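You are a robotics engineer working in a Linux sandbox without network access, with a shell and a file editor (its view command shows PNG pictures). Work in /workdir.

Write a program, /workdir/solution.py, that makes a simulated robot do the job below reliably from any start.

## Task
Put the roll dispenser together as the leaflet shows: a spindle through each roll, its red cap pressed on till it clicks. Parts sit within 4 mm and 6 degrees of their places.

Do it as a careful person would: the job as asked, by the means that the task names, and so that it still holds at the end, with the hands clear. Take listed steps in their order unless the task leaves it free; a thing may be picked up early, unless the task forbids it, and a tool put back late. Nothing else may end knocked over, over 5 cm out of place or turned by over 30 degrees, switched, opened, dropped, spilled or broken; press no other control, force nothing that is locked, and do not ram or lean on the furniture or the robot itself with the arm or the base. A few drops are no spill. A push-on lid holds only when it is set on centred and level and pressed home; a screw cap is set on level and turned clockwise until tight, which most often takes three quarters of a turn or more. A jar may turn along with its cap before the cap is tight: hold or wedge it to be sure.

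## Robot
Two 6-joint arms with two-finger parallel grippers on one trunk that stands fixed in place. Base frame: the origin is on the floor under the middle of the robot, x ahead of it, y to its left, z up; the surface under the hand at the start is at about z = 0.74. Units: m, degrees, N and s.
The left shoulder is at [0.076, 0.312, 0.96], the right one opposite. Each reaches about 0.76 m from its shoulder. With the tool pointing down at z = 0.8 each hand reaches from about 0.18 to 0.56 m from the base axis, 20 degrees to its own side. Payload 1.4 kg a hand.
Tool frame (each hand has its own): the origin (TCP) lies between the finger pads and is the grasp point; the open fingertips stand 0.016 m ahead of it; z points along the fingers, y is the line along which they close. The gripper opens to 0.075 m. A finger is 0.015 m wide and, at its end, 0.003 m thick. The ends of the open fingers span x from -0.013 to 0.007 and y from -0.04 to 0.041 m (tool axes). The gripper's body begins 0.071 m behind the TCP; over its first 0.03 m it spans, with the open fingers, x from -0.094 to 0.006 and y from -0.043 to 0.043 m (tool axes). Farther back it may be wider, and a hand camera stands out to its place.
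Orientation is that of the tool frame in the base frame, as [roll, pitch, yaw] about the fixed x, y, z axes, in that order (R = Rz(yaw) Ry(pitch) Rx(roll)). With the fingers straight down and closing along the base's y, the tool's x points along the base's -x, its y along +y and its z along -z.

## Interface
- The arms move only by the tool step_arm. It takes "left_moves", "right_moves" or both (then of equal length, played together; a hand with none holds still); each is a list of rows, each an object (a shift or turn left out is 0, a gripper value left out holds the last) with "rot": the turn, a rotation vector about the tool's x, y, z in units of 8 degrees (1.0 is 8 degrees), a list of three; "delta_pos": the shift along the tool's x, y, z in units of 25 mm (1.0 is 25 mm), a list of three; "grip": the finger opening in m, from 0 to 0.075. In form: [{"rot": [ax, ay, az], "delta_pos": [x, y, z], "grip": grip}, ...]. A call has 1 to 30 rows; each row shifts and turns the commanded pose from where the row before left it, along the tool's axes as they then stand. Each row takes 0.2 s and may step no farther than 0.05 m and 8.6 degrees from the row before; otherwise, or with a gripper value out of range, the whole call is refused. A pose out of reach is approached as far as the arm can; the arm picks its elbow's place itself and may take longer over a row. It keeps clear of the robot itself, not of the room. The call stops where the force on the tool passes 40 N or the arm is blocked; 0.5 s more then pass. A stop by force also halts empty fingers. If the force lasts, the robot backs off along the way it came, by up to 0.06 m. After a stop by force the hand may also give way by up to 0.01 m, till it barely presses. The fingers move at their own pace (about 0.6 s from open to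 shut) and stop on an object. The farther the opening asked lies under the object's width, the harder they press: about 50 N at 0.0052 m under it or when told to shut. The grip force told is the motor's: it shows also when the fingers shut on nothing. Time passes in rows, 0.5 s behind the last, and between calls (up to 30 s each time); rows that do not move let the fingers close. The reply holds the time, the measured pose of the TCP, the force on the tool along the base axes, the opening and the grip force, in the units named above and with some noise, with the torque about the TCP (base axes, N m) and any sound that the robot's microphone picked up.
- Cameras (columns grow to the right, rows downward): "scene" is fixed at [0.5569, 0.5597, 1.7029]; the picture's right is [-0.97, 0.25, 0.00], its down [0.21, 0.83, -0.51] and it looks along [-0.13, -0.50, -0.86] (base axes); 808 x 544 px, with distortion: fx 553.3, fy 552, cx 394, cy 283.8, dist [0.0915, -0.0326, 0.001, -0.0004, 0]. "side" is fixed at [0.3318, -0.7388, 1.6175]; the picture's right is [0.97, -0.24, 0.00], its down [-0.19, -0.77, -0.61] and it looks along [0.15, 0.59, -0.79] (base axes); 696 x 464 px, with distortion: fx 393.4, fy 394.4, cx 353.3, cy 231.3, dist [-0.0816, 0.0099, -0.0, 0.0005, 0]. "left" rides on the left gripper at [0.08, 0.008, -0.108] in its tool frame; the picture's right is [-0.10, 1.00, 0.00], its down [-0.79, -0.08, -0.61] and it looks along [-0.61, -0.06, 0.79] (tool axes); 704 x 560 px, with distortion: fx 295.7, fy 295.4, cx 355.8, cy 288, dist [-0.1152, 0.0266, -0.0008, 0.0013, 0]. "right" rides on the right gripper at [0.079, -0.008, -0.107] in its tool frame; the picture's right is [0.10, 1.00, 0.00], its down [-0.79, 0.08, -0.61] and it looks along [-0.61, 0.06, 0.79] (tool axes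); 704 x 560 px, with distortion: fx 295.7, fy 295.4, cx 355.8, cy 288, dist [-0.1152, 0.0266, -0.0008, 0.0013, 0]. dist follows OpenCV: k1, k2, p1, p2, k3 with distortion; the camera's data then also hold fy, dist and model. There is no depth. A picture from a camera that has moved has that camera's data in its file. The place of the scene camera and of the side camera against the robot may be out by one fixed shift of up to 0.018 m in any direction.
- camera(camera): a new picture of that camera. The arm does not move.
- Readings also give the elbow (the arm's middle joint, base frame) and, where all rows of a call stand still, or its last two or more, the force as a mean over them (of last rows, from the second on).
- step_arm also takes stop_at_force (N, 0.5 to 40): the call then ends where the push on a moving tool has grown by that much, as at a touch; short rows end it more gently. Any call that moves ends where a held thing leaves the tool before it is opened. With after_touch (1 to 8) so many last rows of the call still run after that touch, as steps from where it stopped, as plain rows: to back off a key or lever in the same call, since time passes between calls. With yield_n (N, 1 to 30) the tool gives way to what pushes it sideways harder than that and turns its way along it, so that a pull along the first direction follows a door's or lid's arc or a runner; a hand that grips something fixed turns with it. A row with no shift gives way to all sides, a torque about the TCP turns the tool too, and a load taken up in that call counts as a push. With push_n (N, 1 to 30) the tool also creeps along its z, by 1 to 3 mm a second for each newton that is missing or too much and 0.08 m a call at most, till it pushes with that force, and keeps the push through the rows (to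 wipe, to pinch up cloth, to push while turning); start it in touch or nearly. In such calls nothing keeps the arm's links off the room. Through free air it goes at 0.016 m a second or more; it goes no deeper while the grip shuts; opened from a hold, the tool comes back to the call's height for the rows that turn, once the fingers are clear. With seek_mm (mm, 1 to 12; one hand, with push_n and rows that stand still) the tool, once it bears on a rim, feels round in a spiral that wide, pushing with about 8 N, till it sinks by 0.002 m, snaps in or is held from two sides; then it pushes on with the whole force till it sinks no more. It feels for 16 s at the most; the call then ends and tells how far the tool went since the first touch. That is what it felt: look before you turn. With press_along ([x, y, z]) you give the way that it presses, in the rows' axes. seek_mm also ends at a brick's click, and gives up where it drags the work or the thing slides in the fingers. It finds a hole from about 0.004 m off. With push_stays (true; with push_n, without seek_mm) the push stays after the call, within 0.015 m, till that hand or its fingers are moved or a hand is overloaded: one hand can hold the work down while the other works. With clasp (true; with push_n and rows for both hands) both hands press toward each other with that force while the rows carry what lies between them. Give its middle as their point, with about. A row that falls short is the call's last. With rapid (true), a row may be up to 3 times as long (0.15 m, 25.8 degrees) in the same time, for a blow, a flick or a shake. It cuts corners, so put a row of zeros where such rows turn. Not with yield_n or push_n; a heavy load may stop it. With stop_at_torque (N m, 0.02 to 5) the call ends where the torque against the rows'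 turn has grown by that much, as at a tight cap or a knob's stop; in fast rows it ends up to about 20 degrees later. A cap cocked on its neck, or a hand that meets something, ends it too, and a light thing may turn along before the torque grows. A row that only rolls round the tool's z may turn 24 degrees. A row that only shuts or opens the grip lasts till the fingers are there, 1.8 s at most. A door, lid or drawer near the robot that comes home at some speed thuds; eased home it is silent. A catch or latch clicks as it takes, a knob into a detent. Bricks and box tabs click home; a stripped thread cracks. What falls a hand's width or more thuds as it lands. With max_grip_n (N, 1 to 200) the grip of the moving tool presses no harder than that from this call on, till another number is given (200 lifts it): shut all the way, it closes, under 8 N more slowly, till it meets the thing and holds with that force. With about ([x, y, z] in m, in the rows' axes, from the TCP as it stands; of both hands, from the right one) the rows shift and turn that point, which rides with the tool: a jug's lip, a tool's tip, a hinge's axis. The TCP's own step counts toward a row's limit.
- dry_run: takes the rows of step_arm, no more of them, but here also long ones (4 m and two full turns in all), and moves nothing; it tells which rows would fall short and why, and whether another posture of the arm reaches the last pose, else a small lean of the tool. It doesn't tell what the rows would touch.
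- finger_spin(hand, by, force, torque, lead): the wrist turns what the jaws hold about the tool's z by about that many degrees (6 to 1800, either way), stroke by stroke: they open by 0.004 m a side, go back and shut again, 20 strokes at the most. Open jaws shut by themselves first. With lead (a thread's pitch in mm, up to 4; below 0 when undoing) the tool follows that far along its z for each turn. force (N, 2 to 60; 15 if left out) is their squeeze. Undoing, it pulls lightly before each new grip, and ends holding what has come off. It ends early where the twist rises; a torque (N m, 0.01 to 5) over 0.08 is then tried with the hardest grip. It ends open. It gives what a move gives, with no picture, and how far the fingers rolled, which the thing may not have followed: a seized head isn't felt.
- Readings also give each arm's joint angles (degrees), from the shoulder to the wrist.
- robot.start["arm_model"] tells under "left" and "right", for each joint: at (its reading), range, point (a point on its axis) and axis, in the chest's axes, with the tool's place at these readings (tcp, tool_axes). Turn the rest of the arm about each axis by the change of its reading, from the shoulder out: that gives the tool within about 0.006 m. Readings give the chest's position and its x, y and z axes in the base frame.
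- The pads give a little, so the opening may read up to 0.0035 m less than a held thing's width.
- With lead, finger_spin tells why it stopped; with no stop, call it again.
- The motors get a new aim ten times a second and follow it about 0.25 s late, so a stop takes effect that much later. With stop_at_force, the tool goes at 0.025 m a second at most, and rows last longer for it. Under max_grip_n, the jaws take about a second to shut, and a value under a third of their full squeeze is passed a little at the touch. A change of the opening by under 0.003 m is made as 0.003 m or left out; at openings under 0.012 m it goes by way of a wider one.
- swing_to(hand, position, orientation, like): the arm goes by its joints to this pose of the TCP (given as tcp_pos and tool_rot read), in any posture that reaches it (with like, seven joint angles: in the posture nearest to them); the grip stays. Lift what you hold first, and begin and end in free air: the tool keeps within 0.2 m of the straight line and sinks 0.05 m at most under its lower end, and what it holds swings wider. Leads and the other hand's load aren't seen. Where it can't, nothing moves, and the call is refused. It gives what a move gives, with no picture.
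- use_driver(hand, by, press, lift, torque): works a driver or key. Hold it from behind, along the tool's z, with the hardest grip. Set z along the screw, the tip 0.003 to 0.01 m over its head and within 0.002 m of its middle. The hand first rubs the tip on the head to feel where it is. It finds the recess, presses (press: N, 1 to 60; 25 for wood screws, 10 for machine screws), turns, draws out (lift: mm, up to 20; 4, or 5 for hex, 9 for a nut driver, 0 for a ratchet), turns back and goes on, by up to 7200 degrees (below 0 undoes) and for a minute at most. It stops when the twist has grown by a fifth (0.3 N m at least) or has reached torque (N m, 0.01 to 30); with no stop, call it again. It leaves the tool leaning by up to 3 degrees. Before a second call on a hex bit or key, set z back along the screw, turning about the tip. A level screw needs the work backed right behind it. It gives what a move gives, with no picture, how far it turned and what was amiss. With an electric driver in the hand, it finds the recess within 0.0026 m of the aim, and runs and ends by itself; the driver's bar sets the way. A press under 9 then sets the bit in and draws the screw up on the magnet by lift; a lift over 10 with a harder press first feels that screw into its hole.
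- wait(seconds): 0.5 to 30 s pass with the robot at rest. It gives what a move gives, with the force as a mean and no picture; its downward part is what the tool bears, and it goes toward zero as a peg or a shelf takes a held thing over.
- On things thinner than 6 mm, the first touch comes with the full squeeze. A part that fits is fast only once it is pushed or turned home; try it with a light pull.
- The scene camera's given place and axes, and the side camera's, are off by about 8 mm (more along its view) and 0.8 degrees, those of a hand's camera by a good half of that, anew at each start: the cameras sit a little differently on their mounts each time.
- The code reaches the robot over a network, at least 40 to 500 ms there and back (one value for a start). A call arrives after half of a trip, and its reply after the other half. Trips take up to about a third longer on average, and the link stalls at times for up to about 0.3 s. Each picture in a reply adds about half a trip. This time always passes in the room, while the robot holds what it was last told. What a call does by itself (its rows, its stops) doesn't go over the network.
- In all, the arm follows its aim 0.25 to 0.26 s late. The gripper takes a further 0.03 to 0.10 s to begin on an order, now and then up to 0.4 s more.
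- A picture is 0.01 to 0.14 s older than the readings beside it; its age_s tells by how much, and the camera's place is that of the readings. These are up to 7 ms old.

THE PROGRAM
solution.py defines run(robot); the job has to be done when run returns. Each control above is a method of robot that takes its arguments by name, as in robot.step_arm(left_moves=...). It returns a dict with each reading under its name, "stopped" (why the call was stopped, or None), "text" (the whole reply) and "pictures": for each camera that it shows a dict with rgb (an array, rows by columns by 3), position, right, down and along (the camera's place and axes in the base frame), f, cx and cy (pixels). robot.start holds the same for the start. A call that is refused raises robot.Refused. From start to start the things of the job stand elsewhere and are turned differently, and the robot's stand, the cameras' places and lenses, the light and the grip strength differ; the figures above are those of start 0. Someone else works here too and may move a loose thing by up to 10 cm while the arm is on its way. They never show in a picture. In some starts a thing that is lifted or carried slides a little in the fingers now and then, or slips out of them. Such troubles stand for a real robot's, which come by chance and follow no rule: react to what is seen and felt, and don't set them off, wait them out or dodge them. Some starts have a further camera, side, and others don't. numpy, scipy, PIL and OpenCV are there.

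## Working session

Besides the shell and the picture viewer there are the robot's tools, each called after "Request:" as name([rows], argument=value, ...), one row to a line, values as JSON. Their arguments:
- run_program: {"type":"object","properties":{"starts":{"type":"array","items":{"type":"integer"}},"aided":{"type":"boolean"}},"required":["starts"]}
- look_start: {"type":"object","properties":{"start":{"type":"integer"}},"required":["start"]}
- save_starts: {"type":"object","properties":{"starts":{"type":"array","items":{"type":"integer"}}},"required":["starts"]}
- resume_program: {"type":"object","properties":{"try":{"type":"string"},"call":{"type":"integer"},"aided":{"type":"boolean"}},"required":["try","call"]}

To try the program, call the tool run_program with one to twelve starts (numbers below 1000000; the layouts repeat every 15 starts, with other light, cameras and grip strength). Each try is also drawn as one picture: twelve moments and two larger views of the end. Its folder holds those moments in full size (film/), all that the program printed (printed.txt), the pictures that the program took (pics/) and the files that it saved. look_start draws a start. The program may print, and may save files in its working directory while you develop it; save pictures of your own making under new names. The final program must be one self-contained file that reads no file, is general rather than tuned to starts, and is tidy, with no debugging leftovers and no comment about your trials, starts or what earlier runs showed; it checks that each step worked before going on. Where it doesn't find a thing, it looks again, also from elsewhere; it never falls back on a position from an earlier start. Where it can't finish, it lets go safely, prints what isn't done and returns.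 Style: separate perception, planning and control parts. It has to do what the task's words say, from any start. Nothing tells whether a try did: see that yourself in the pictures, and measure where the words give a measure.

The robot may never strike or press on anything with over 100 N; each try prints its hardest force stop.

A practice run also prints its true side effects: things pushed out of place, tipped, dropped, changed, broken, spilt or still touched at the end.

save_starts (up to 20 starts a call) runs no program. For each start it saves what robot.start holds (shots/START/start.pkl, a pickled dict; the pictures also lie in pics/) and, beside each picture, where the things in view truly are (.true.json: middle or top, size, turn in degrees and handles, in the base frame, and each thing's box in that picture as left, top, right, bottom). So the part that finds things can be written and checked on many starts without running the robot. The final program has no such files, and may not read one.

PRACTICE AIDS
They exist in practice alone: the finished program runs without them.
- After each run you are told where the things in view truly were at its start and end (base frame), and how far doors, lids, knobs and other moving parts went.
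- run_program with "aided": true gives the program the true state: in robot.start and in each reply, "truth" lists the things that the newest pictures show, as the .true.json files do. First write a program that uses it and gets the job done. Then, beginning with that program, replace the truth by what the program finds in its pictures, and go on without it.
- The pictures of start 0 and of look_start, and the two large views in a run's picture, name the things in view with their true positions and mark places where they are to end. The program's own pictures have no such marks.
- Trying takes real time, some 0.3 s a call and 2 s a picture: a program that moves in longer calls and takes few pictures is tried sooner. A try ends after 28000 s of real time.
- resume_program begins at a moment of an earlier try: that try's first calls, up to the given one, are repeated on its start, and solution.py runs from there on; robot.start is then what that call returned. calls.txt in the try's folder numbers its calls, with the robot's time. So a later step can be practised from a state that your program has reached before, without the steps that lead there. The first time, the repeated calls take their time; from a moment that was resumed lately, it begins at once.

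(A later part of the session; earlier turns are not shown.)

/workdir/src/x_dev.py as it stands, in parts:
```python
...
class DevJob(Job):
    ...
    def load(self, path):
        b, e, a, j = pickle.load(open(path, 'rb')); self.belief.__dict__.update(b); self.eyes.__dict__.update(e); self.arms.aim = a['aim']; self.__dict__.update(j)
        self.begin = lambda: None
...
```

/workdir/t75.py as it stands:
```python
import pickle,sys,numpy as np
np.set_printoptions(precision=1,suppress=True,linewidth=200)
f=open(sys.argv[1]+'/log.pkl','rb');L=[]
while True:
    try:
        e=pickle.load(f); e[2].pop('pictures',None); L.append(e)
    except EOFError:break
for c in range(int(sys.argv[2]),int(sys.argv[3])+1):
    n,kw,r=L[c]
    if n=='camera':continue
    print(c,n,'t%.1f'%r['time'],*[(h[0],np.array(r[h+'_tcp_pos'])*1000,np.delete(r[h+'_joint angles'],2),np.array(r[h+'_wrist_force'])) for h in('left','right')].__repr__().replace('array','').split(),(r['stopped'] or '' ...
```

```bash
cd /workdir; mkdir -p ends; cat > ends/029.txt <<'EOF'
129: dispenser frame middle [0.381, 0.125, 0.769], turned -102.0 degrees; baking paper refill middle [0.338, 0.135, 0.776], turned 78.0 degrees; cling film refill middle [0.397, 0.123, 0.776], turned 78.0 degrees; food bag refill middle [0.456, 0.109, 0.776], turned -103.0 degrees; spindle middle [0.337, 0.13, 0.776], turned -12.0 degrees; spindle middle [0.397, 0.117, 0.776], turned -12.0 degrees; spindle middle [0.455, 0.105, 0.776], turned -12.0 degrees; guide bar middle [0.294, 0.143, 0.765], turned -102.0 degrees; end cap middle [0.482, 0.233, 0.776], turned -12.0 degrees; end cap middle [0.424, 0.245, 0.776], turned -12.0 degrees; end cap middle [0.365, 0.258, 0.776], turned -12.0 degrees
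130: dispenser frame middle [0.348, 0.344, 0.769], turned -91.0 degrees; baking paper refill middle [0.305, 0.345, 0.776], turned 89.0 degrees; cling film refill middle [0.363, 0.344, 0.776], turned -91.0 degrees; food bag refill middle [0.423, 0.343, 0.776], turned -92.0 degrees; spindle middle [0.303, 0.341, 0.776], turned -1.0 degrees; spindle middle [0.364, 0.339, 0.776], turned -1.0 degrees; spindle middle [0.424, 0.338, 0.776], turned 179.0 degrees; guide bar middle [0.259, 0.346, 0.765], turned 89.0 degrees; end cap middle [0.427, 0.469, 0.776], turned -1.0 degrees; end cap middle [0.306, 0.472, 0.776], turned 179.0 degrees; end cap middle [0.366, 0.47, 0.776], turned -1.0 degrees
131: dispenser frame middle [0.326, -0.196, 0.769], turned -100.0 degrees; baking paper refill middle [0.283, -0.189, 0.776], turned -100.0 degrees; cling film refill middle [0.342, -0.199, 0.776], turned 80.0 degrees; food bag refill middle [0.401, -0.21, 0.776], turned 80.0 degrees; spindle middle [0.4, -0.213, 0.776], turned -10.0 degrees; spindle middle [0.341, -0.203, 0.776], turned -10.0 degrees; spindle middle [0.282, -0.192, 0.776], turned -10.0 degrees; guide bar middle [0.239, -0.179, 0.765], turned -100.0 degrees; end cap middle [0.306, -0.063, 0.776], turned -10.0 degrees; end cap middle [0.424, -0.084, 0.776], turned -10.0 degrees; end cap middle [0.365, -0.074, 0.776], turned -10.0 degrees
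132: dispenser frame middle [0.471, 0.089, 0.769], turned -76.0 degrees; baking paper refill middle [0.429, 0.079, 0.776], turned -76.0 degrees; cling film refill middle [0.486, 0.092, 0.776], turned 104.0 degrees; food bag refill middle [0.545, 0.107, 0.776], turned 104.0 degrees; spindle middle [0.487, 0.089, 0.776], turned 14.0 degrees; spindle middle [0.429, 0.074, 0.776], turned 14.0 degrees; spindle middle [0.545, 0.103, 0.776], turned 14.0 degrees; guide bar middle [0.385, 0.067, 0.765], turned 104.0 degrees; end cap middle [0.513, 0.23, 0.776], turned 14.0 degrees; end cap middle [0.397, 0.201, 0.776], turned 14.0 degrees; end cap middle [0.455, 0.216, 0.776], turned 14.0 degrees
133: dispenser frame middle [0.425, 0.101, 0.769], turned -85.0 degrees; baking paper refill middle [0.382, 0.098, 0.776], turned 95.0 degrees; cling film refill middle [0.442, 0.103, 0.776], turned 95.0 degrees; food bag refill middle [0.502, 0.108, 0.776], turned -85.0 degrees; spindle middle [0.502, 0.103, 0.776], turned 5.0 degrees; spindle middle [0.441, 0.098, 0.776], turned 5.0 degrees; spindle middle [0.383, 0.093, 0.776], turned 5.0 degrees; guide bar middle [0.337, 0.094, 0.765], turned 95.0 degrees; end cap middle [0.49, 0.234, 0.776], turned 5.0 degrees; end cap middle [0.43, 0.229, 0.776], turned 5.0 degrees; end cap middle [0.372, 0.224, 0.776], turned 5.0 degrees
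134: dispenser frame middle [0.355, -0.154, 0.769], turned -72.0 degrees; baking paper refill middle [0.314, -0.169, 0.776], turned 109.0 degrees; cling film refill middle [0.37, -0.149, 0.776], turned 108.0 degrees; food bag refill middle [0.426, -0.129, 0.776], turned 108.0 degrees; spindle middle [0.314, -0.172, 0.776], turned 18.0 degrees; spindle middle [0.372, -0.155, 0.776], turned 18.0 degrees; spindle middle [0.429, -0.136, 0.776], turned -161.0 degrees; guide bar middle [0.271, -0.182, 0.765], turned 108.0 degrees; end cap middle [0.387, -0.012, 0.776], turned 19.0 degrees; end cap middle [0.331, -0.031, 0.776], turned 18.0 degrees; end cap middle [0.273, -0.048, 0.776], turned 18.0 degrees
EOF
python3 chk.py < ends/029.txt; ls runs/029_start134; head -3 runs/029_start134/calls.txt; ls runs/029_start134/pics | wc -l; awk '{print $4}' runs/029_start134/calls.txt | cut -c1 | tr -d '\n' | fold -w 100 | nl -v0 -i100
```

```text
129 n 10 worst 1.4 | baki -0.8,-0.1 | clin -1.4,0.1 | food -0.0,0.7 | spin 0.3,-0.1 | spin 0.5,1.3 | spin 0.1,0.5 | bar 0.6,0.2 | cap 0.3,0.2 | cap 0.7,1.0 | cap 0.3,0.6
130 n 10 worst 1.1 | baki -0.1,1.0 | clin -0.3,-1.0 | food -0.5,-1.0 | spin -0.1,-0.9 | spin 0.7,0.1 | spin 0.5,0.1 | bar -0.2,-0.0 | cap 0.4,0.4 | cap -0.1,-0.6 | cap 0.7,-0.6
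131 n 10 worst 1.1 | baki 1.0,0.4 | clin 0.0,0.3 | food 0.1,0.3 | spin -0.8,-0.1 | spin 0.1,0.0 | spin 0.1,0.0 | bar -0.9,0.4 | cap -0.1,0.1 | cap -1.0,-0.0 | cap -0.1,0.1
132 n 10 worst 1.0 | baki -0.6,0.8 | clin 0.8,-0.7 | food 0.6,0.2 | spin -0.1,-0.5 | spin 0.3,-0.4 | spin 0.5,-0.8 | bar 0.3,0.2 | cap 0.5,-0.8 | cap 0.3,-0.4 | cap -0.1,-0.5
133 n 10 worst 1.8 | baki -0.7,0.9 | clin -0.5,1.1 | food -0.3,1.3 | spin 0.6,0.9 | spin 0.4,-0.3 | spin 0.4,1.5 | bar -0.6,0.7 | cap 0.1,0.2 | cap -0.1,0.0 | cap -0.1,1.8
134 n 10 worst 2.7 | baki 1.3,0.4 | clin 0.0,-0.2 | food -1.3,-0.7 | spin 0.1,-0.6 | spin 2.3,-0.2 | spin 2.3,-0.1 | bar 0.0,0.5 | cap 2.4,-0.7 | cap 2.7,0.1 | cap 0.5,-0.3
calls.txt
film
film.png
pics
printed.txt
solution.py
1 16.2 s step_arm
2 18.2 s step_arm
3 18.5 s camera
330
     0	ssccscscwcscsscsccscsssssscsssscwcscsssssssssssssscscwcssssscsssssssscsscsssssscsscssssscsscsssssscs
   100	scssssssscssssssscscssssssscsscssscsssssssssssssscsscsssssscscsscssssssssscsssscscssssssscssssssssss
   200	ssssssscscsssssssscsssscscsssssscsssscsssssssssssssssscsscssssssscscssssssscscssssscssssscssssssssss
   300	ssssssscscsssssscssssscsssssssssssssssssssssssssccscsssssscscsssssscssssscsssssssssssscscssssscssssc
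   400	scsssssscwcccscwcscwcssssscsssssssssssswssswsssscssssssssssssswssswsssscssssssssssssswssswsssscsssss
   500	sssssswssswsssscssssssssssssswssswsssscssssssssssssswssswssssssssscsssscssccscsssssscwcccscwcscwcsss
   600	ssscssssssssssssswssswsssscsssssssssswssswsssscssssssssssssssswsssscssssssssssssssswsssscsssssssssss
   700	sswssswsssscssssssssssswssswssssssssscsssscssccscssssssscwccssssscssssssssswssswsssscsssssssssswsssw
   800	sssscssssssssssswssswsssscssssssssssswssswsssscsssssssssssswssswsssscsssssssssswssswssssssssscsssscs
   900	sccscwcccsssssscwccsssccscwccsssssscsssccscsssssscwccscsssssscssssscssssssssssswssssscscscsssssssssc
  1000	sssscscsssssscscsssscsssssssscssssssscsssscsscscsccss
```

```bash
cd /workdir; ls runs/029_start134/pics | grep png | tr '\n' ' ' | cut -c1-3000; echo; grep camera runs/029_start134/calls.txt | awk '{printf "%s ",$1}'; cat mont.py
```

```text
000_left.png 000_right.png 000_scene.png 000_side.png 004_scene.png 005_side.png 007_right.png 010_right.png 013_right.png 016_left.png 020_left.png 022_scene.png 023_side.png 026_right.png 035_right.png 041_right.png 044_right.png 046_right.png 065_right.png 067_right.png 070_right.png 078_right.png 088_right.png 092_left.png 1003_right.png 1005_right.png 1006_scene.png 1008_left.png 100_left.png 1015_right.png 1021_left.png 1039_left.png 103_left.png 1041_right.png 1043_right.png 1053_right.png 1058_right.png 1060_right.png 1068_right.png 1070_right.png 1075_right.png 1084_right.png 1092_right.png 1097_right.png 1100_right.png 1102_right.png 1104_scene.png 1105_side.png 110_left.png 114_right.png 121_right.png 125_left.png 134_left.png 143_left.png 145_right.png 154_left.png 157_left.png 162_left.png 178_right.png 182_right.png 189_right.png 192_right.png 195_right.png 206_right.png 211_right.png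 213_right.png 222_left.png 241_right.png 243_right.png 253_right.png 258_right.png 260_right.png 268_left.png 273_left.png 291_right.png 295_right.png 303_right.png 305_right.png 314_right.png 316_left.png 322_right.png 328_left.png 347_left.png 349_left.png 357_right.png 363_left.png 390_scene.png 391_side.png 393_right.png 400_right.png 402_left.png 410_right.png 416_left.png 429_left.png 432_left.png 438_left.png 443_left.png 445_left.png 452_right.png 454_right.png 455_scene.png 456_side.png 458_right.png 460_right.png 462_right.png 464_right.png 470_left.png 493_left.png 517_left.png 541_left.png 562_left.png 586_left.png 615_left.png 620_left.png 623_scene.png 624_side.png 626_left.png 633_right.png 635_right.png 636_scene.png 637_side.png 639_right.png 641_right.png 643_right.png 645_right.png 652_left.png 676_left.png 696_left.png 718_left.png 739_left.png 763_left.png 789_left.png 794_left.png 797_scene.png 798_side.png 800_left.png 808_right.png 810_right.png 811_scene.png 817_left.png 836_left.png 856_left.png 878_left.png 899_left.png 922_left.png 947_left.png 952_left.png 955_scene.png 956_side.png 958_right.png 960_right.png 961_scene.png 962_side.png 969_right.png 971_right.png 972_scene.png 976_scene.png 977_side.png 979_right.png 981_right.png 982_scene.png 989_right.png 993_scene.png 994_side.png 996_right.png 

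3 4 6 8 10 12 15 17 18 20 27 32 34 36 51 53 55 61 70 73 80 83 89 92 99 102 110 118 120 128 131 135 150 153 160 162 165 175 180 182 190 208 210 219 224 226 233 238 255 258 266 268 276 278 284 290 308 310 317 323 349 350 352 359 361 368 374 387 389 395 400 402 409 411 412 413 415 417 419 421 427 449 472 495 516 539 567 572 575 576 578 585 587 588 589 591 593 595 597 604 627 647 668 689 712 738 743 746 747 749 757 759 760 766 785 805 826 847 869 894 899 902 903 905 907 908 909 916 918 919 923 924 926 928 929 936 940 941 943 950 952 953 955 962 968 986 988 990 1000 1005 1007 1014 1016 1021 1030 1038 1043 1046 1048 1050 1051 import sys,cv2,numpy as np,os
def mont(files,out,cols=2,scale=1.0):
    ims=[]
    for f in files:
        im=cv2.imread(f) if isinstance(f,str) else f
        if isinstance(f,str): cv2.putText(im,os.path.basename(f),(5,20),0,0.6,(0,255,255),2)
        ims.append(cv2.resize(im,None,fx=scale,fy=scale,interpolation=cv2.INTER_AREA if scale<1 else cv2.INTER_CUBIC))
    h=max(i.shape[0] for i in ims); w=max(i.shape[1] for i in ims)
    rows=(len(ims)+cols-1)//cols
    M=np.zeros((rows*h,cols*w,3),np.uint8)
    for k,i in enumerate(ims):
        M[k//cols*h:k//cols*h+i.shape[0],k%cols*w:k%cols*w+i.shape[1]]=i
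    cv2.imwrite(out,M)
if __name__=='__main__':
    mont(sys.argv[4:],sys.argv[1],int(sys.argv[2]),float(sys.argv[3]))
```

View /workdir/runs/029_start134/film.png

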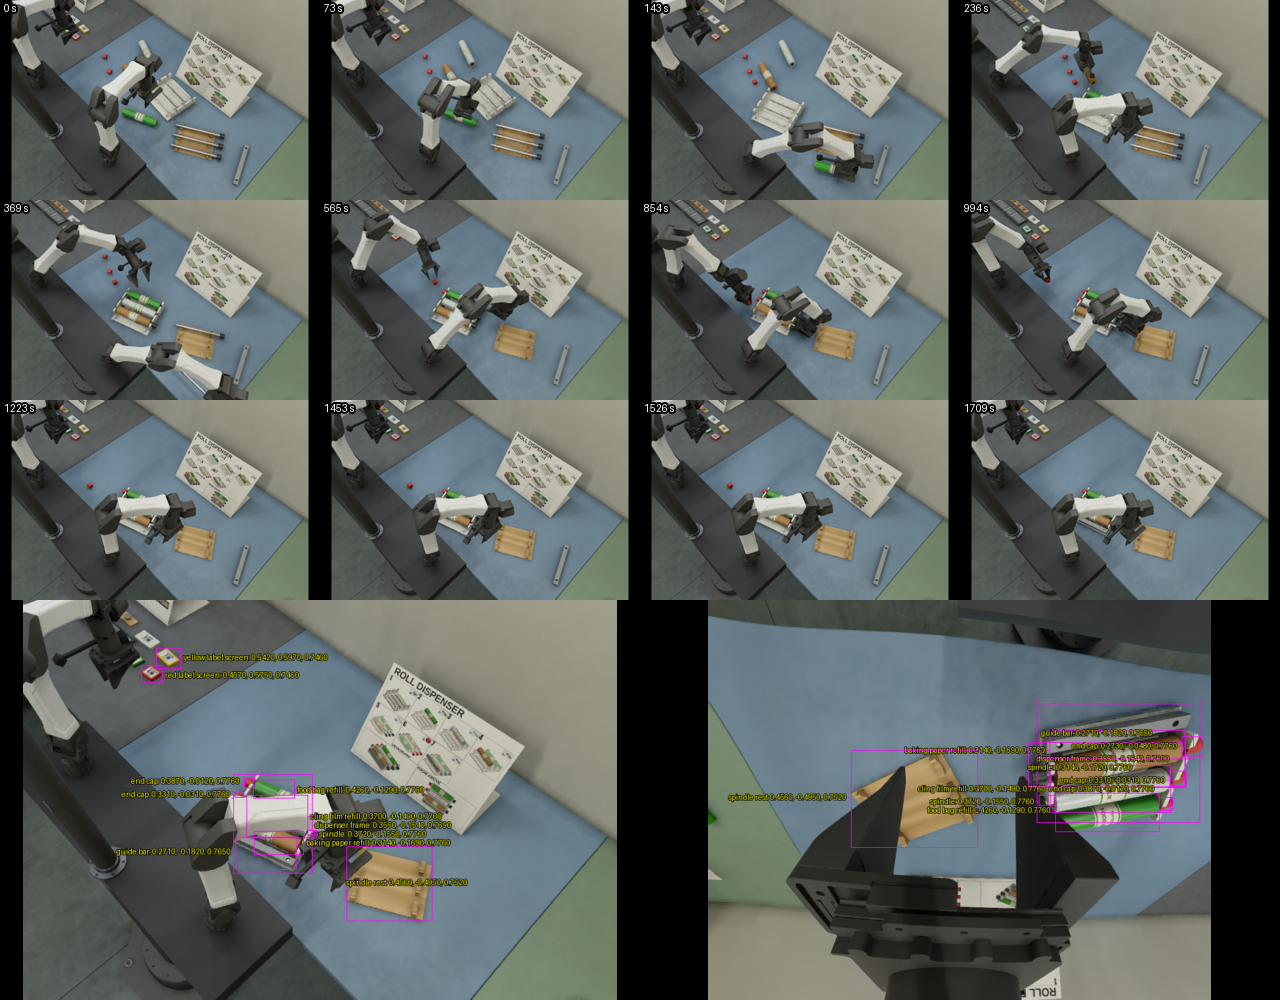

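```bash
cd /workdir/runs/029_start134/pics; python3 /workdir/mont.py /workdir/v/a.png 4 0.55 402_left.png 416_left.png 443_left.png 445_left.png 452_right.png 470_left.png 493_left.png 620_left.png 626_left.png 652_left.png 1008_left.png 1021_left.png
```

```text
(no output)
```

View /workdir/v/a.png

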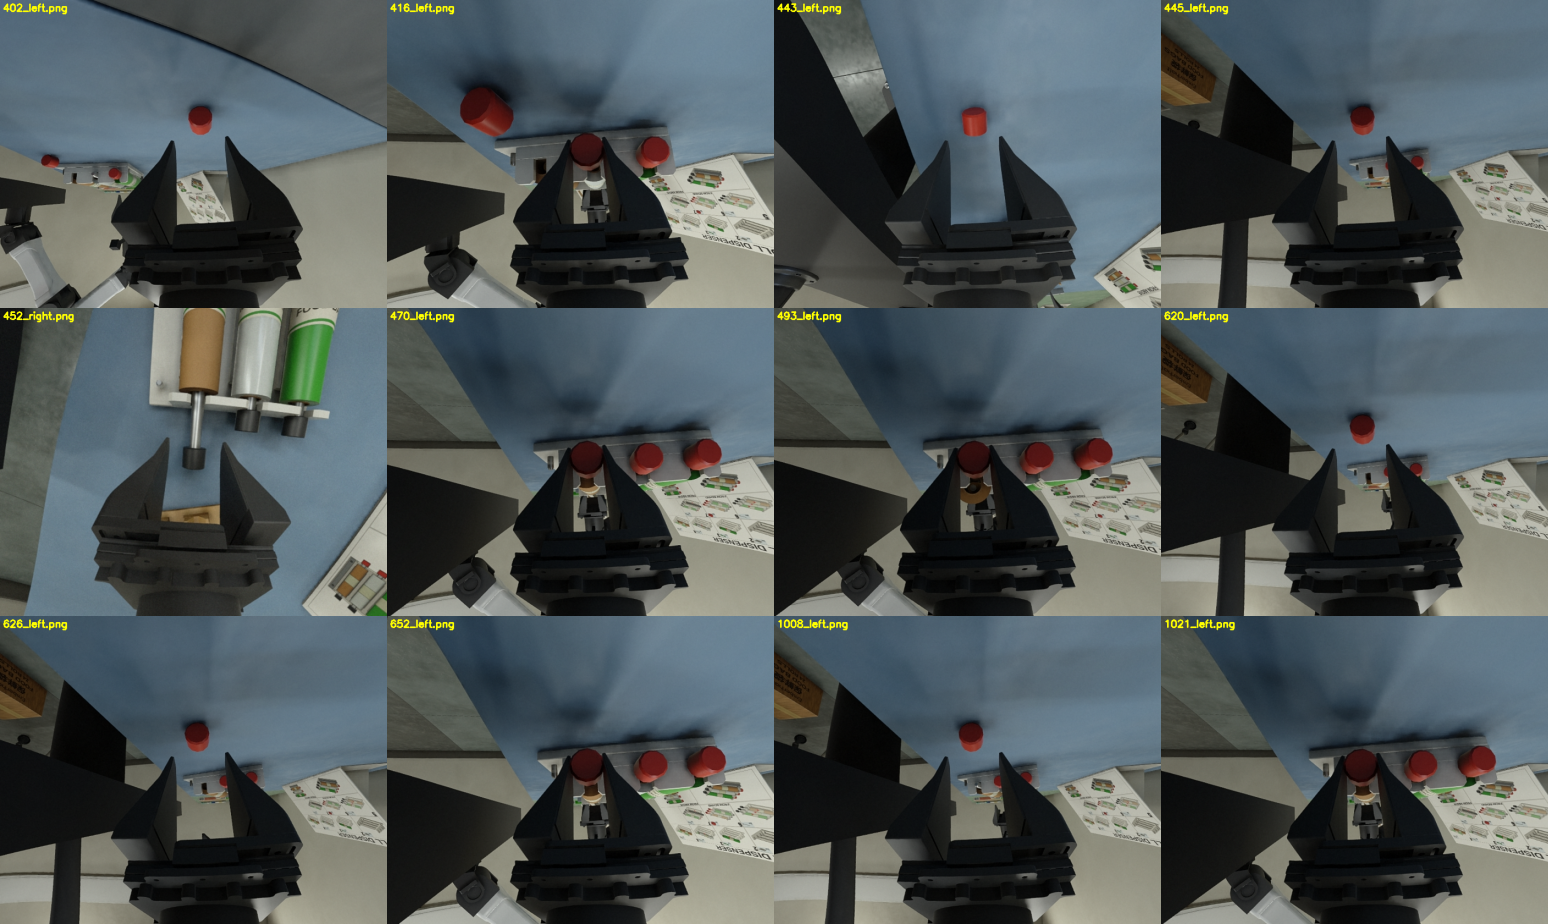

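```bash
cd /workdir/runs/029_start134/pics; python3 /workdir/mont.py /workdir/v/a.png 4 0.55 305_right.png 314_right.png 322_right.png 328_left.png 347_left.png 357_right.png 363_left.png 393_right.png 410_right.png 464_right.png 633_right.png 958_right.png
```

```text
(no output)
```

View /workdir/v/a.png

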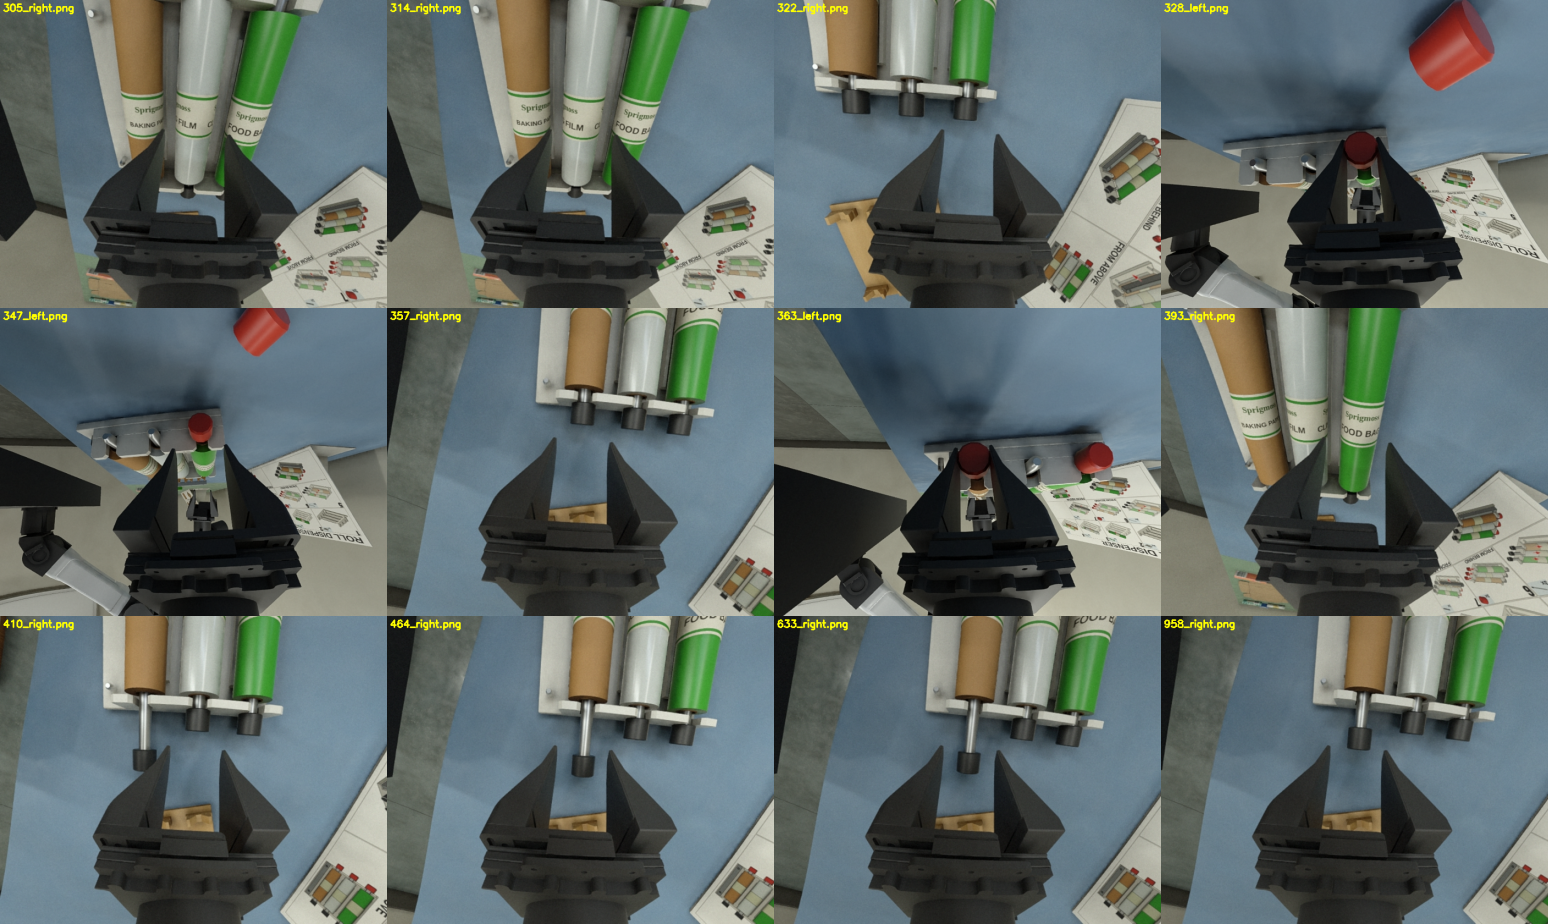

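```bash
cd /workdir; cat > t78.py <<'EOF'
import pickle,sys,glob,numpy as np,re
k=0
for d in sorted(glob.glob('runs/0*')):
    try:f=open(d+'/log.pkl','rb')
    except: continue
    c=-1
    while True:
        try:n,kw,r=pickle.load(f)
        except Exception:break
        c+=1
        t=r.get('text','')
        if 'out of reach' in t:
            k+=1
            print(d[5:],c,[m[0] for m in kw if 'moves' in m],len(kw.get('left_moves',kw.get('right_moves'))),[l[:330] for l in t.split('\n') if 'out of reach' in l],r['stopped'])
EOF
python3 t78.py | tail -12; python3 - <<'EOF'
import glob,json,numpy as np
d='/workdir/runs/029_start134/'
pics=sorted((int(p.split('/')[-1].split('_')[0]),p) for p in glob.glob(d+'pics/*.json'))[4:]
calls=[l.split() for l in open(d+'calls.txt')]
cams=[int(c[0]) for c in calls if c[3]=='camera']
print([(c,p[0]) for c,p in zip(cams,pics) if 300<p[0]<475])
print(' '.join('%s:%s%s'%(c[0],c[1],c[3][0]) for c in calls[320:356]))
EOF
```

```text
012_start30 193 ['r'] 2 ['right hand out of reach, approached as far as the arm can: row 2 (row 2: the arm would meet the other arm; short by 0.004 m and 0.0 degrees)'] None
012_start30 199 ['r'] 4 ['right hand out of reach, approached as far as the arm can: row 4 (row 4: the arm would meet the other arm; short by 0.003 m and 0.0 degrees)'] None
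012_start30 200 ['r'] 3 ['right hand out of reach, approached as far as the arm can: row 1 (row 1: the arm would meet the other arm; short by 0.004 m and 0.0 degrees)'] None
018_start64 195 ['l'] 30 ['left hand out of reach, approached as far as the arm can: row 2 (row 2: the arm would meet the other arm; short by 0.014 m and 0.0 degrees)'] None
018_start64 198 ['l'] 27 ['left hand out of reach, approached as far as the arm can: row 1 (row 1: the arm would meet the other arm; short by 0.037 m and 0.0 degrees)'] None
018_start67 171 ['r'] 3 ['right hand out of reach, approached as far as the arm can: row 1 (row 1: the arm would meet the other arm; short by 0.004 m and 0.0 degrees)'] None
018_start68 146 ['r'] 3 ['right hand out of reach, approached as far as the arm can: row 3 (row 3: the arm would meet the other arm; short by 0.004 m and 0.0 degrees)'] None
020_start87 177 ['r'] 4 ['right hand out of reach, approached as far as the arm can: row 3 (row 3: the arm would meet the other arm; short by 0.005 m and 0.0 degrees)'] None
024_start90 122 ['r'] 6 ['right hand out of reach, approached as far as the arm can: row 6 (row 6: the arm would meet the other arm; short by 0.007 m and 0.0 degrees)'] None
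024_start90 173 ['r'] 5 ['right hand out of reach, approached as far as the arm can: row 2 (row 2: the arm would meet the other arm; short by 0.004 m and 0.0 degrees)'] None
024_start91 231 ['l'] 1 ["left hand out of reach, approached as far as the arm can: row 1 (row 1: the arm can't take that pose from this posture; short by 0.0 m and 3.0 degrees)"] None
028_start97 164 ['r'] 3 ['right hand out of reach, approached as far as the arm can: row 2 (row 2: the arm would meet the other arm; short by 0.005 m and 0.0 degrees)'] None
[(266, 303), (268, 305), (276, 314), (278, 316), (284, 322), (290, 328), (308, 347), (310, 349), (317, 357), (323, 363), (349, 390), (350, 391), (352, 393), (359, 400), (361, 402), (368, 410), (374, 416), (387, 429), (389, 432), (395, 438), (400, 443), (402, 445), (409, 452), (411, 454), (412, 455), (413, 456), (415, 458), (417, 460), (419, 462), (421, 464), (427, 470)]
321:580.0s 322:581.6s 323:581.9c 324:585.1s 325:586.1s 326:587.1s 327:588.0s 328:589.7s 329:590.9s 330:592.1s 331:593.3s 332:594.4s 333:595.6s 334:596.8s 335:597.9s 336:599.6s 337:602.6s 338:603.7s 339:604.7s 340:605.7s 341:606.9s 342:607.9s 343:608.8s 344:610.0s 345:612.0s 346:619.9s 347:621.1s 348:623.7s 349:623.9c 350:625.5c 351:630.6s 352:630.9c 353:634.1s 354:635.5s 355:637.1s 356:638.0s
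```

```bash
cd /workdir; python3 t75.py runs/018_start64 194 199 | cut -c1-140; python3 t75.py runs/024_start90 121 123 | sed 's/.*(.r., //' | cut -c1-120; grep -n "^  12[123] " runs/024_start90/trace.txt | cut -c1-120; grep  "^  2\(2[6-9]\|3[0-3]\) " runs/024_start91/trace.txt | cut -c1-170; python3 - <<'EOF'
import glob,json,numpy as np
d='/workdir/runs/029_start134/pics/'
for p in ('363_left','357_right','470_left'):
    j=json.load(open(d+p+'.json')); print(p,{k:np.round(v,3).tolist() for k,v in j.items() if k in('position','along')})
EOF
```

```text
195 step_arm t364.1 [('l', ([ 349.2, -255.6, 940.5]), ([ 73.8, 54.5, 55.6, 32.6, 121.9, -109.3]), ([ 1. , -2.5, -0.2])), ('r', ([ 459.3, -27
196 step_arm t365.0 [('l', ([ 349.3, -255.6, 940.5]), ([ 73.8, 54.5, 55.6, 32.6, 121.9, -109.3]), ([ 1. , -3.3, -0.3])), ('r', ([ 459.3, -27
197 step_arm t365.9 [('l', ([ 349.2, -255.6, 940.6]), ([ 73.8, 54.5, 55.6, 32.6, 121.9, -109.3]), ([ 0.9, -3. , -0.7])), ('r', ([ 459.4, -27
198 step_arm t368.7 [('l', ([ 348.3, -255. , 941.8]), ([ 73.9, 54.2, 55.8, 32.8, 121.9, -109.3]), ([ 1.4, -3.5, 0.4])), ('r', ([ 459.5, -278
199 step_arm t375.9 [('l', ([ 348.5, -254.8, 941.7]), ([ 73.9, 54.2, 55.8, 32.8, 121.9, -109.3]), ([-0.1, 0.4, -0.7])), ('r', ([ 273.7, -413
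([ 436. , -212.3, 784.4]), ([ -3.2, 43.1, 100.7, 40.6, 65.5, 80.3]), ([ 3.8, -1.2, -1.6]))]  
([ 429.6, -151.6, 781.7]), ([ 5.5, 42. , 104.3, 33.9, 64. , 90.1]), ([ 3. , -0.2, -2.8]))]  
([ 429.5, -150.1, 782.2]), ([ 5.6, 41.9, 104.3, 33.9, 63.8, 90.2]), ([ 0.6, -1.2, -2.2]))]  
127:  121 t228 <genexpr>>slide>line R n6 at[ 437 -202  787] F[ 4 -1 -2] w26.9 lead[0 0 0 0 2 0] push0 on frame [-22.5  1
128:  122 t230 <genexpr>>slide>line R n6 at[ 429 -142  784] F[ 3  0 -3] w26.9 lead[0 0 0 0 0 0] push0 on frame [-83.8  1
129:  123 t234 park>retire>travel L n16 at[271 420 968] F[2 0 1] w74.5 lead[0 0 0 0 0 0] push0   
  226 t393 press_cap>push_on>exert L n2 at[451 440 783] F[ 8 13  0] w26.7 lead[ 0 -1  0 -1  0  0] push12 on frame [-122.3  -43.9   34.9] [57.3  0.   1. ]  
  226 t393 press_cap>push_on>exert R n2 at[365 195 784] F[-2 -8 -1] w26.7 lead[ 0  0  2 -1  0  0] push12   
  227 t394 press_cap>push_on>exert L n2 at[451 438 783] F[ 8 19  0] w26.7 lead[ 1 -1  0 -1  1 -1] push16 on frame [-120.3  -43.4   34.5] [57.3  0.   1.2]  
  227 t394 press_cap>push_on>exert R n2 at[365 196 785] F[ -3 -12   1] w26.7 lead[0 0 1 0 0 0] push16   
  229 t397 press_cap>push_on>exert L n1 at[453 441 780] F[1 3 4] w26.7 lead[0 0 0 0 0 0] push0 on frame [-123.2  -42.7   32.1] [57.3 -0.4 -0.2]  
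  229 t397 press_cap>push_on>exert R n1 at[363 191 787] F[-2 -4  2] w26.7 lead[0 0 0 0 0 0] push0   
  230 t398 press_cap>push_on>exert L n1 at[453 441 780] F[0 3 4] w26.7 lead[0 0 0 0 0 0] push0 on frame [-123.2  -42.7   32.1] [57.3 -0.4 -0.2]  
  230 t398 press_cap>push_on>exert R n1 at[363 191 787] F[-2 -4  2] w26.7 lead[0 0 0 0 0 0] push0   
  231 t399 press_cap>let_go>grip L n1 at[453 442 781] F[0 0 0] w41.6 lead[0 0 0 0 0 0] push0   
  232 t401 let_go>back_off>line L n5 at[453 442 844] F[3 1 0] w41.6 lead[ 1  3 -5  2  0 -1] push0   
  233 t402 fit_cap>let_go>grip R n1 at[367 198 788] F[1 2 1] w41.6 lead[0 0 0 2 0 0] push0   
363_left {'position': [0.225, 0.106, 0.812], 'along': [0.244, -0.949, -0.201]}
357_right {'position': [0.368, -0.3, 0.976], 'along': [0.022, -0.193, -0.981]}
470_left {'position': [0.226, 0.107, 0.814], 'along': [0.247, -0.95, -0.192]}
```

```bash
cd /workdir; sed -n '/^def spindle_shape/,/^def cap_shape/p' src/c_shape.py; sed -n '/^Lane/,/^def cap_station/p' src/h_work.py; sed -n '/def seated/,/^$/p;/def is_in_a_wall/,/^$/p' src/d_belief.py; sed -n '/^def pick_station/,/^$/p' src/h_work.py; cat dev.py | head -60
```

```text
def spindle_shape():
    shape = with_spindle(Shape(), np.eye(4))
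    return shape.patch(range(-125, 101, 25), [0], [0], GREY).patch((117, 127), (-7, 7), [0], DARK).done()


def cap_shape():
Lane = namedtuple('Lane', 'home past_far_slot in_far_slot before_far_slot deep midway '
                          'entered at_core sunk in_slot start raised')


def lane_station(belief, name, cradle):
    """The poses of that way; the knob rides high where it has to."""
    frame, rows, costs = belief.pose('frame'), [], []
    space = Space(belief, 'right', (name, 'frame', *ROLLS))
    for rise in (0, 1, 2):
        knob_ups = np.interp(LANE_STOPS[:, 0], (0.01, 0.04, 0.16), (0.001, 0.002 + 0.002 * rise, 0.002 + 0.007 * rise))
        row = [frame @ spindle_pose(cradle, x, knob_up, tip_up) for (x, tip_up), knob_up in zip(LANE_STOPS, knob_ups)]
        rows.append(row + [shifted(row[-1], EZ * 0.035)])
        costs.append(0.3 * rise + narrowness(space.gaps(row, thing_skin(belief.shapes[name])).min()))
    return round_station(rows, costs, END_RELEASE, (name,), 30)


def cap_station(belief, name, cradle):
    def seated(self, names, cradle):
        """The one of these things that sits on a cradle's axis, or None."""
        for name in names:
            if self.parent.get(name) == 'frame':
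                off_axis = norm(self.local[name][1:3, 3] - (CRADLES[cradle], AXIS_HEIGHT))
                if off_axis < (0.006 if name in ROLLS else 0.025):
                    return name
        return None

    def is_in_a_wall(self, name):
        """A roll has little play along its cradle: where it seems to have gone farther, the frame has moved."""
        return name in ROLLS and self.parent[name] == 'frame' and abs(self.local[name][0, 3]) > 6.5 * MM

def pick_station(belief, name):
    """Where a thing lies now; the bar can be taken a little askew, as the jaws then square it."""
    most_lean = 0 if name == 'frame' else 18 if name == 'bar' else 180 if stands_on_end(belief, name) else 42
    cramped = name in ROLLS and (belief.parent[name] == 'frame' or name in belief.fallen)
    opening = ROLL_RELEASE if cramped else HOLDS[name].opening
    lifts = (0,) if most_lean == 0 else (0, 3, 6, 9) if name in ROLLS else (0, 3, 6) if name == 'bar' else (0, 2, 4)
    return round_station([[levelled(belief.pose(name))]], [0], opening, (), most_lean, lifts)

import pickle,json,glob,time,sys,os
for f in sorted(glob.glob('/workdir/src/[a-w]_*.py')): exec(compile(open(f).read(),f,'exec'))
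from mont import mont
np.set_printoptions(precision=2,suppress=True,linewidth=190)
def truth(start):
    T={}
    for f in glob.glob(f'/workdir/shots/{start}/pics/*.true.json'):
        for t in json.load(open(f))['things']:
            if 'centre' in t: T[(t['name'],tuple(t['centre']))]=t
    return [T[k] for k in sorted(T)]
def start_of(s): return pickle.load(open(f'/workdir/shots/{s}/start.pkl','rb'))
TW=np.array([MM]*3+[DEG]*3)
KIND={'dispenser frame':['frame'],'spindle rest':['rest'],'food bag refill':['green roll'],'cling film refill':['white roll'],'baking paper refill':['brown roll'],'guide bar':['bar'],'spindle':list(SPINDLES),'end cap':list(CAPS)}
def read_pose(r,h): return pose(r[h+'_tcp_pos'],Rotation.from_euler('xyz',r[h+'_tool_rot'],degrees=True).as_matrix())
def compare(B,TR):
    out=[]
    for n in THINGS:
        if not B.knows(n): out.append(n+':-'); continue
        T=B.pose(n); c=[t for t in TR if n in KIND.get(t['name'],[])]
        if not c: out.append('%s:(%.3f %.3f %.0f)'%(n,T[0,3],T[1,3],heading(T)/DEG)); continue
        t=min(c,key=lambda t:norm(t['centre'][:2]-T[:2,3])); yaw=t['yaw']-(90 if n in SPINDLES+CAPS else 0)
        out.append('%s:%d/%d'%(n.replace('spindle ','s').replace(' roll','').replace('ap ',''),norm(t['centre'][:2]-T[:2,3])/MM,wrap(heading(T)/DEG-yaw,180 if n in ROLLS+('bar','rest') else 360)))
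    return ' '.join(out)
def drawn(B,E,name,p,z=1,things=None,gain=1):
    v=View(p,E.table_tone.get(name)); cam='camera '+name; E.cover_robot(v,cam); im=np.clip(p['rgb'][:,:,::-1]*float(gain),0,255).astype(np.uint8); e=cv2.morphologyEx(v.open,cv2.MORPH_GRADIENT,np.ones((2,2),np.uint8))>0; im[e]=(0,200,200)
    im=cv2.resize(im,None,fx=z,fy=z,interpolation=cv2.INTER_CUBIC)
    for n in things or B.known():
        F=E.fitter(n,v,cam); T=B.relative(n,cam)[0]; ed=F.visible(T); u=v.project(apply(T,ed.point))
        for a,b in zip(u[v.shows(u)],ed.outward.any(1)[v.shows(u)]): cv2.circle(im,tuple(((a+.5)*z*16-8).astype(int).tolist()),10,(255,0,255) if b else (0,0,255),-1,shift=4)
    return im
def fresh(st,verbose=False):
    B=Belief(); E=Eyes(B)
    if verbose: chatty(E,verbose)
    for h in HANDS: B.set_reading(h,read_pose(st,h)); B.opening[h]=st[h+'_width']
    return B,E
def load_log(path):
    f=open(path if path.endswith('.pkl') else glob.glob(f'/workdir/runs/{path}*')[0]+'/log.pkl','rb'); L=[]
    while 1:
        try: L.append(pickle.load(f))
        except EOFError: return L
def load_state(path):
    B=Belief(); E=Eyes(B); b,e=pickle.load(open(path,'rb'))[:2]; B.__dict__.update(b); E.__dict__.update(e); return B,E

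def chatty(E,who=True):
    fitter=E.fitter
    def wrapped(t,view,cam,shape=None):
        F=fitter(t,view,cam,shape); fit=F.fit
        def f(*a):
            s=fit(*a)
            if who is True or t in who: print('   ',t,cam[7:],'sd%.1f'%(np.sqrt(np.trace(a[1][:3,:3]))/MM),None if s is None else '%d m%.2f c%.2f e%.0f sh%.2f'%s[3:8], '' if s is None else 'surp %.1f'%E.belief.surprise(t,cam,s), '' if s is None else (E.belief.pose(cam)@s.pose)[:3,3]/MM, '' if s is None else round(heading(E.belief.pose(cam)@s.pose)/DEG))
            return s
        F.fit=f; return F
    E.fitter=wrapped
```

```bash
cd /workdir; md5sum solution.py; ls src old | head -100; wc -l src/[a-l]_*.py
```

```text
32c043f57f4393c48897b3681a680a25  solution.py
old:
c_shape.py
clean_n.py
eng.py
shapes_dev.py
src_a
src_b
src_c
src_d
src_e
src_f
src_g
src_h
src_i
src_j
src_k
src_l
src_m
src_n
t1.py
t2.py
t3.py
t4.py
t5.py
t6.py
t7.py
t8.py
t9.py
x_cal.py
y_exp.py

src:
a_geom.py
b_kin.py
c_shape.py
d_belief.py
e_view.py
f_eyes.py
g_plan.py
h_work.py
i_arms.py
j_hands.py
k_job.py
l_run.py
x_dev.py
y_drop.py
   135 src/a_geom.py
    81 src/b_kin.py
   287 src/c_shape.py
   226 src/d_belief.py
   210 src/e_view.py
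   505 src/f_eyes.py
   256 src/g_plan.py
   330 src/h_work.py
   181 src/i_arms.py
   300 src/j_hands.py
   479 src/k_job.py
     2 src/l_run.py
  2992 total
```

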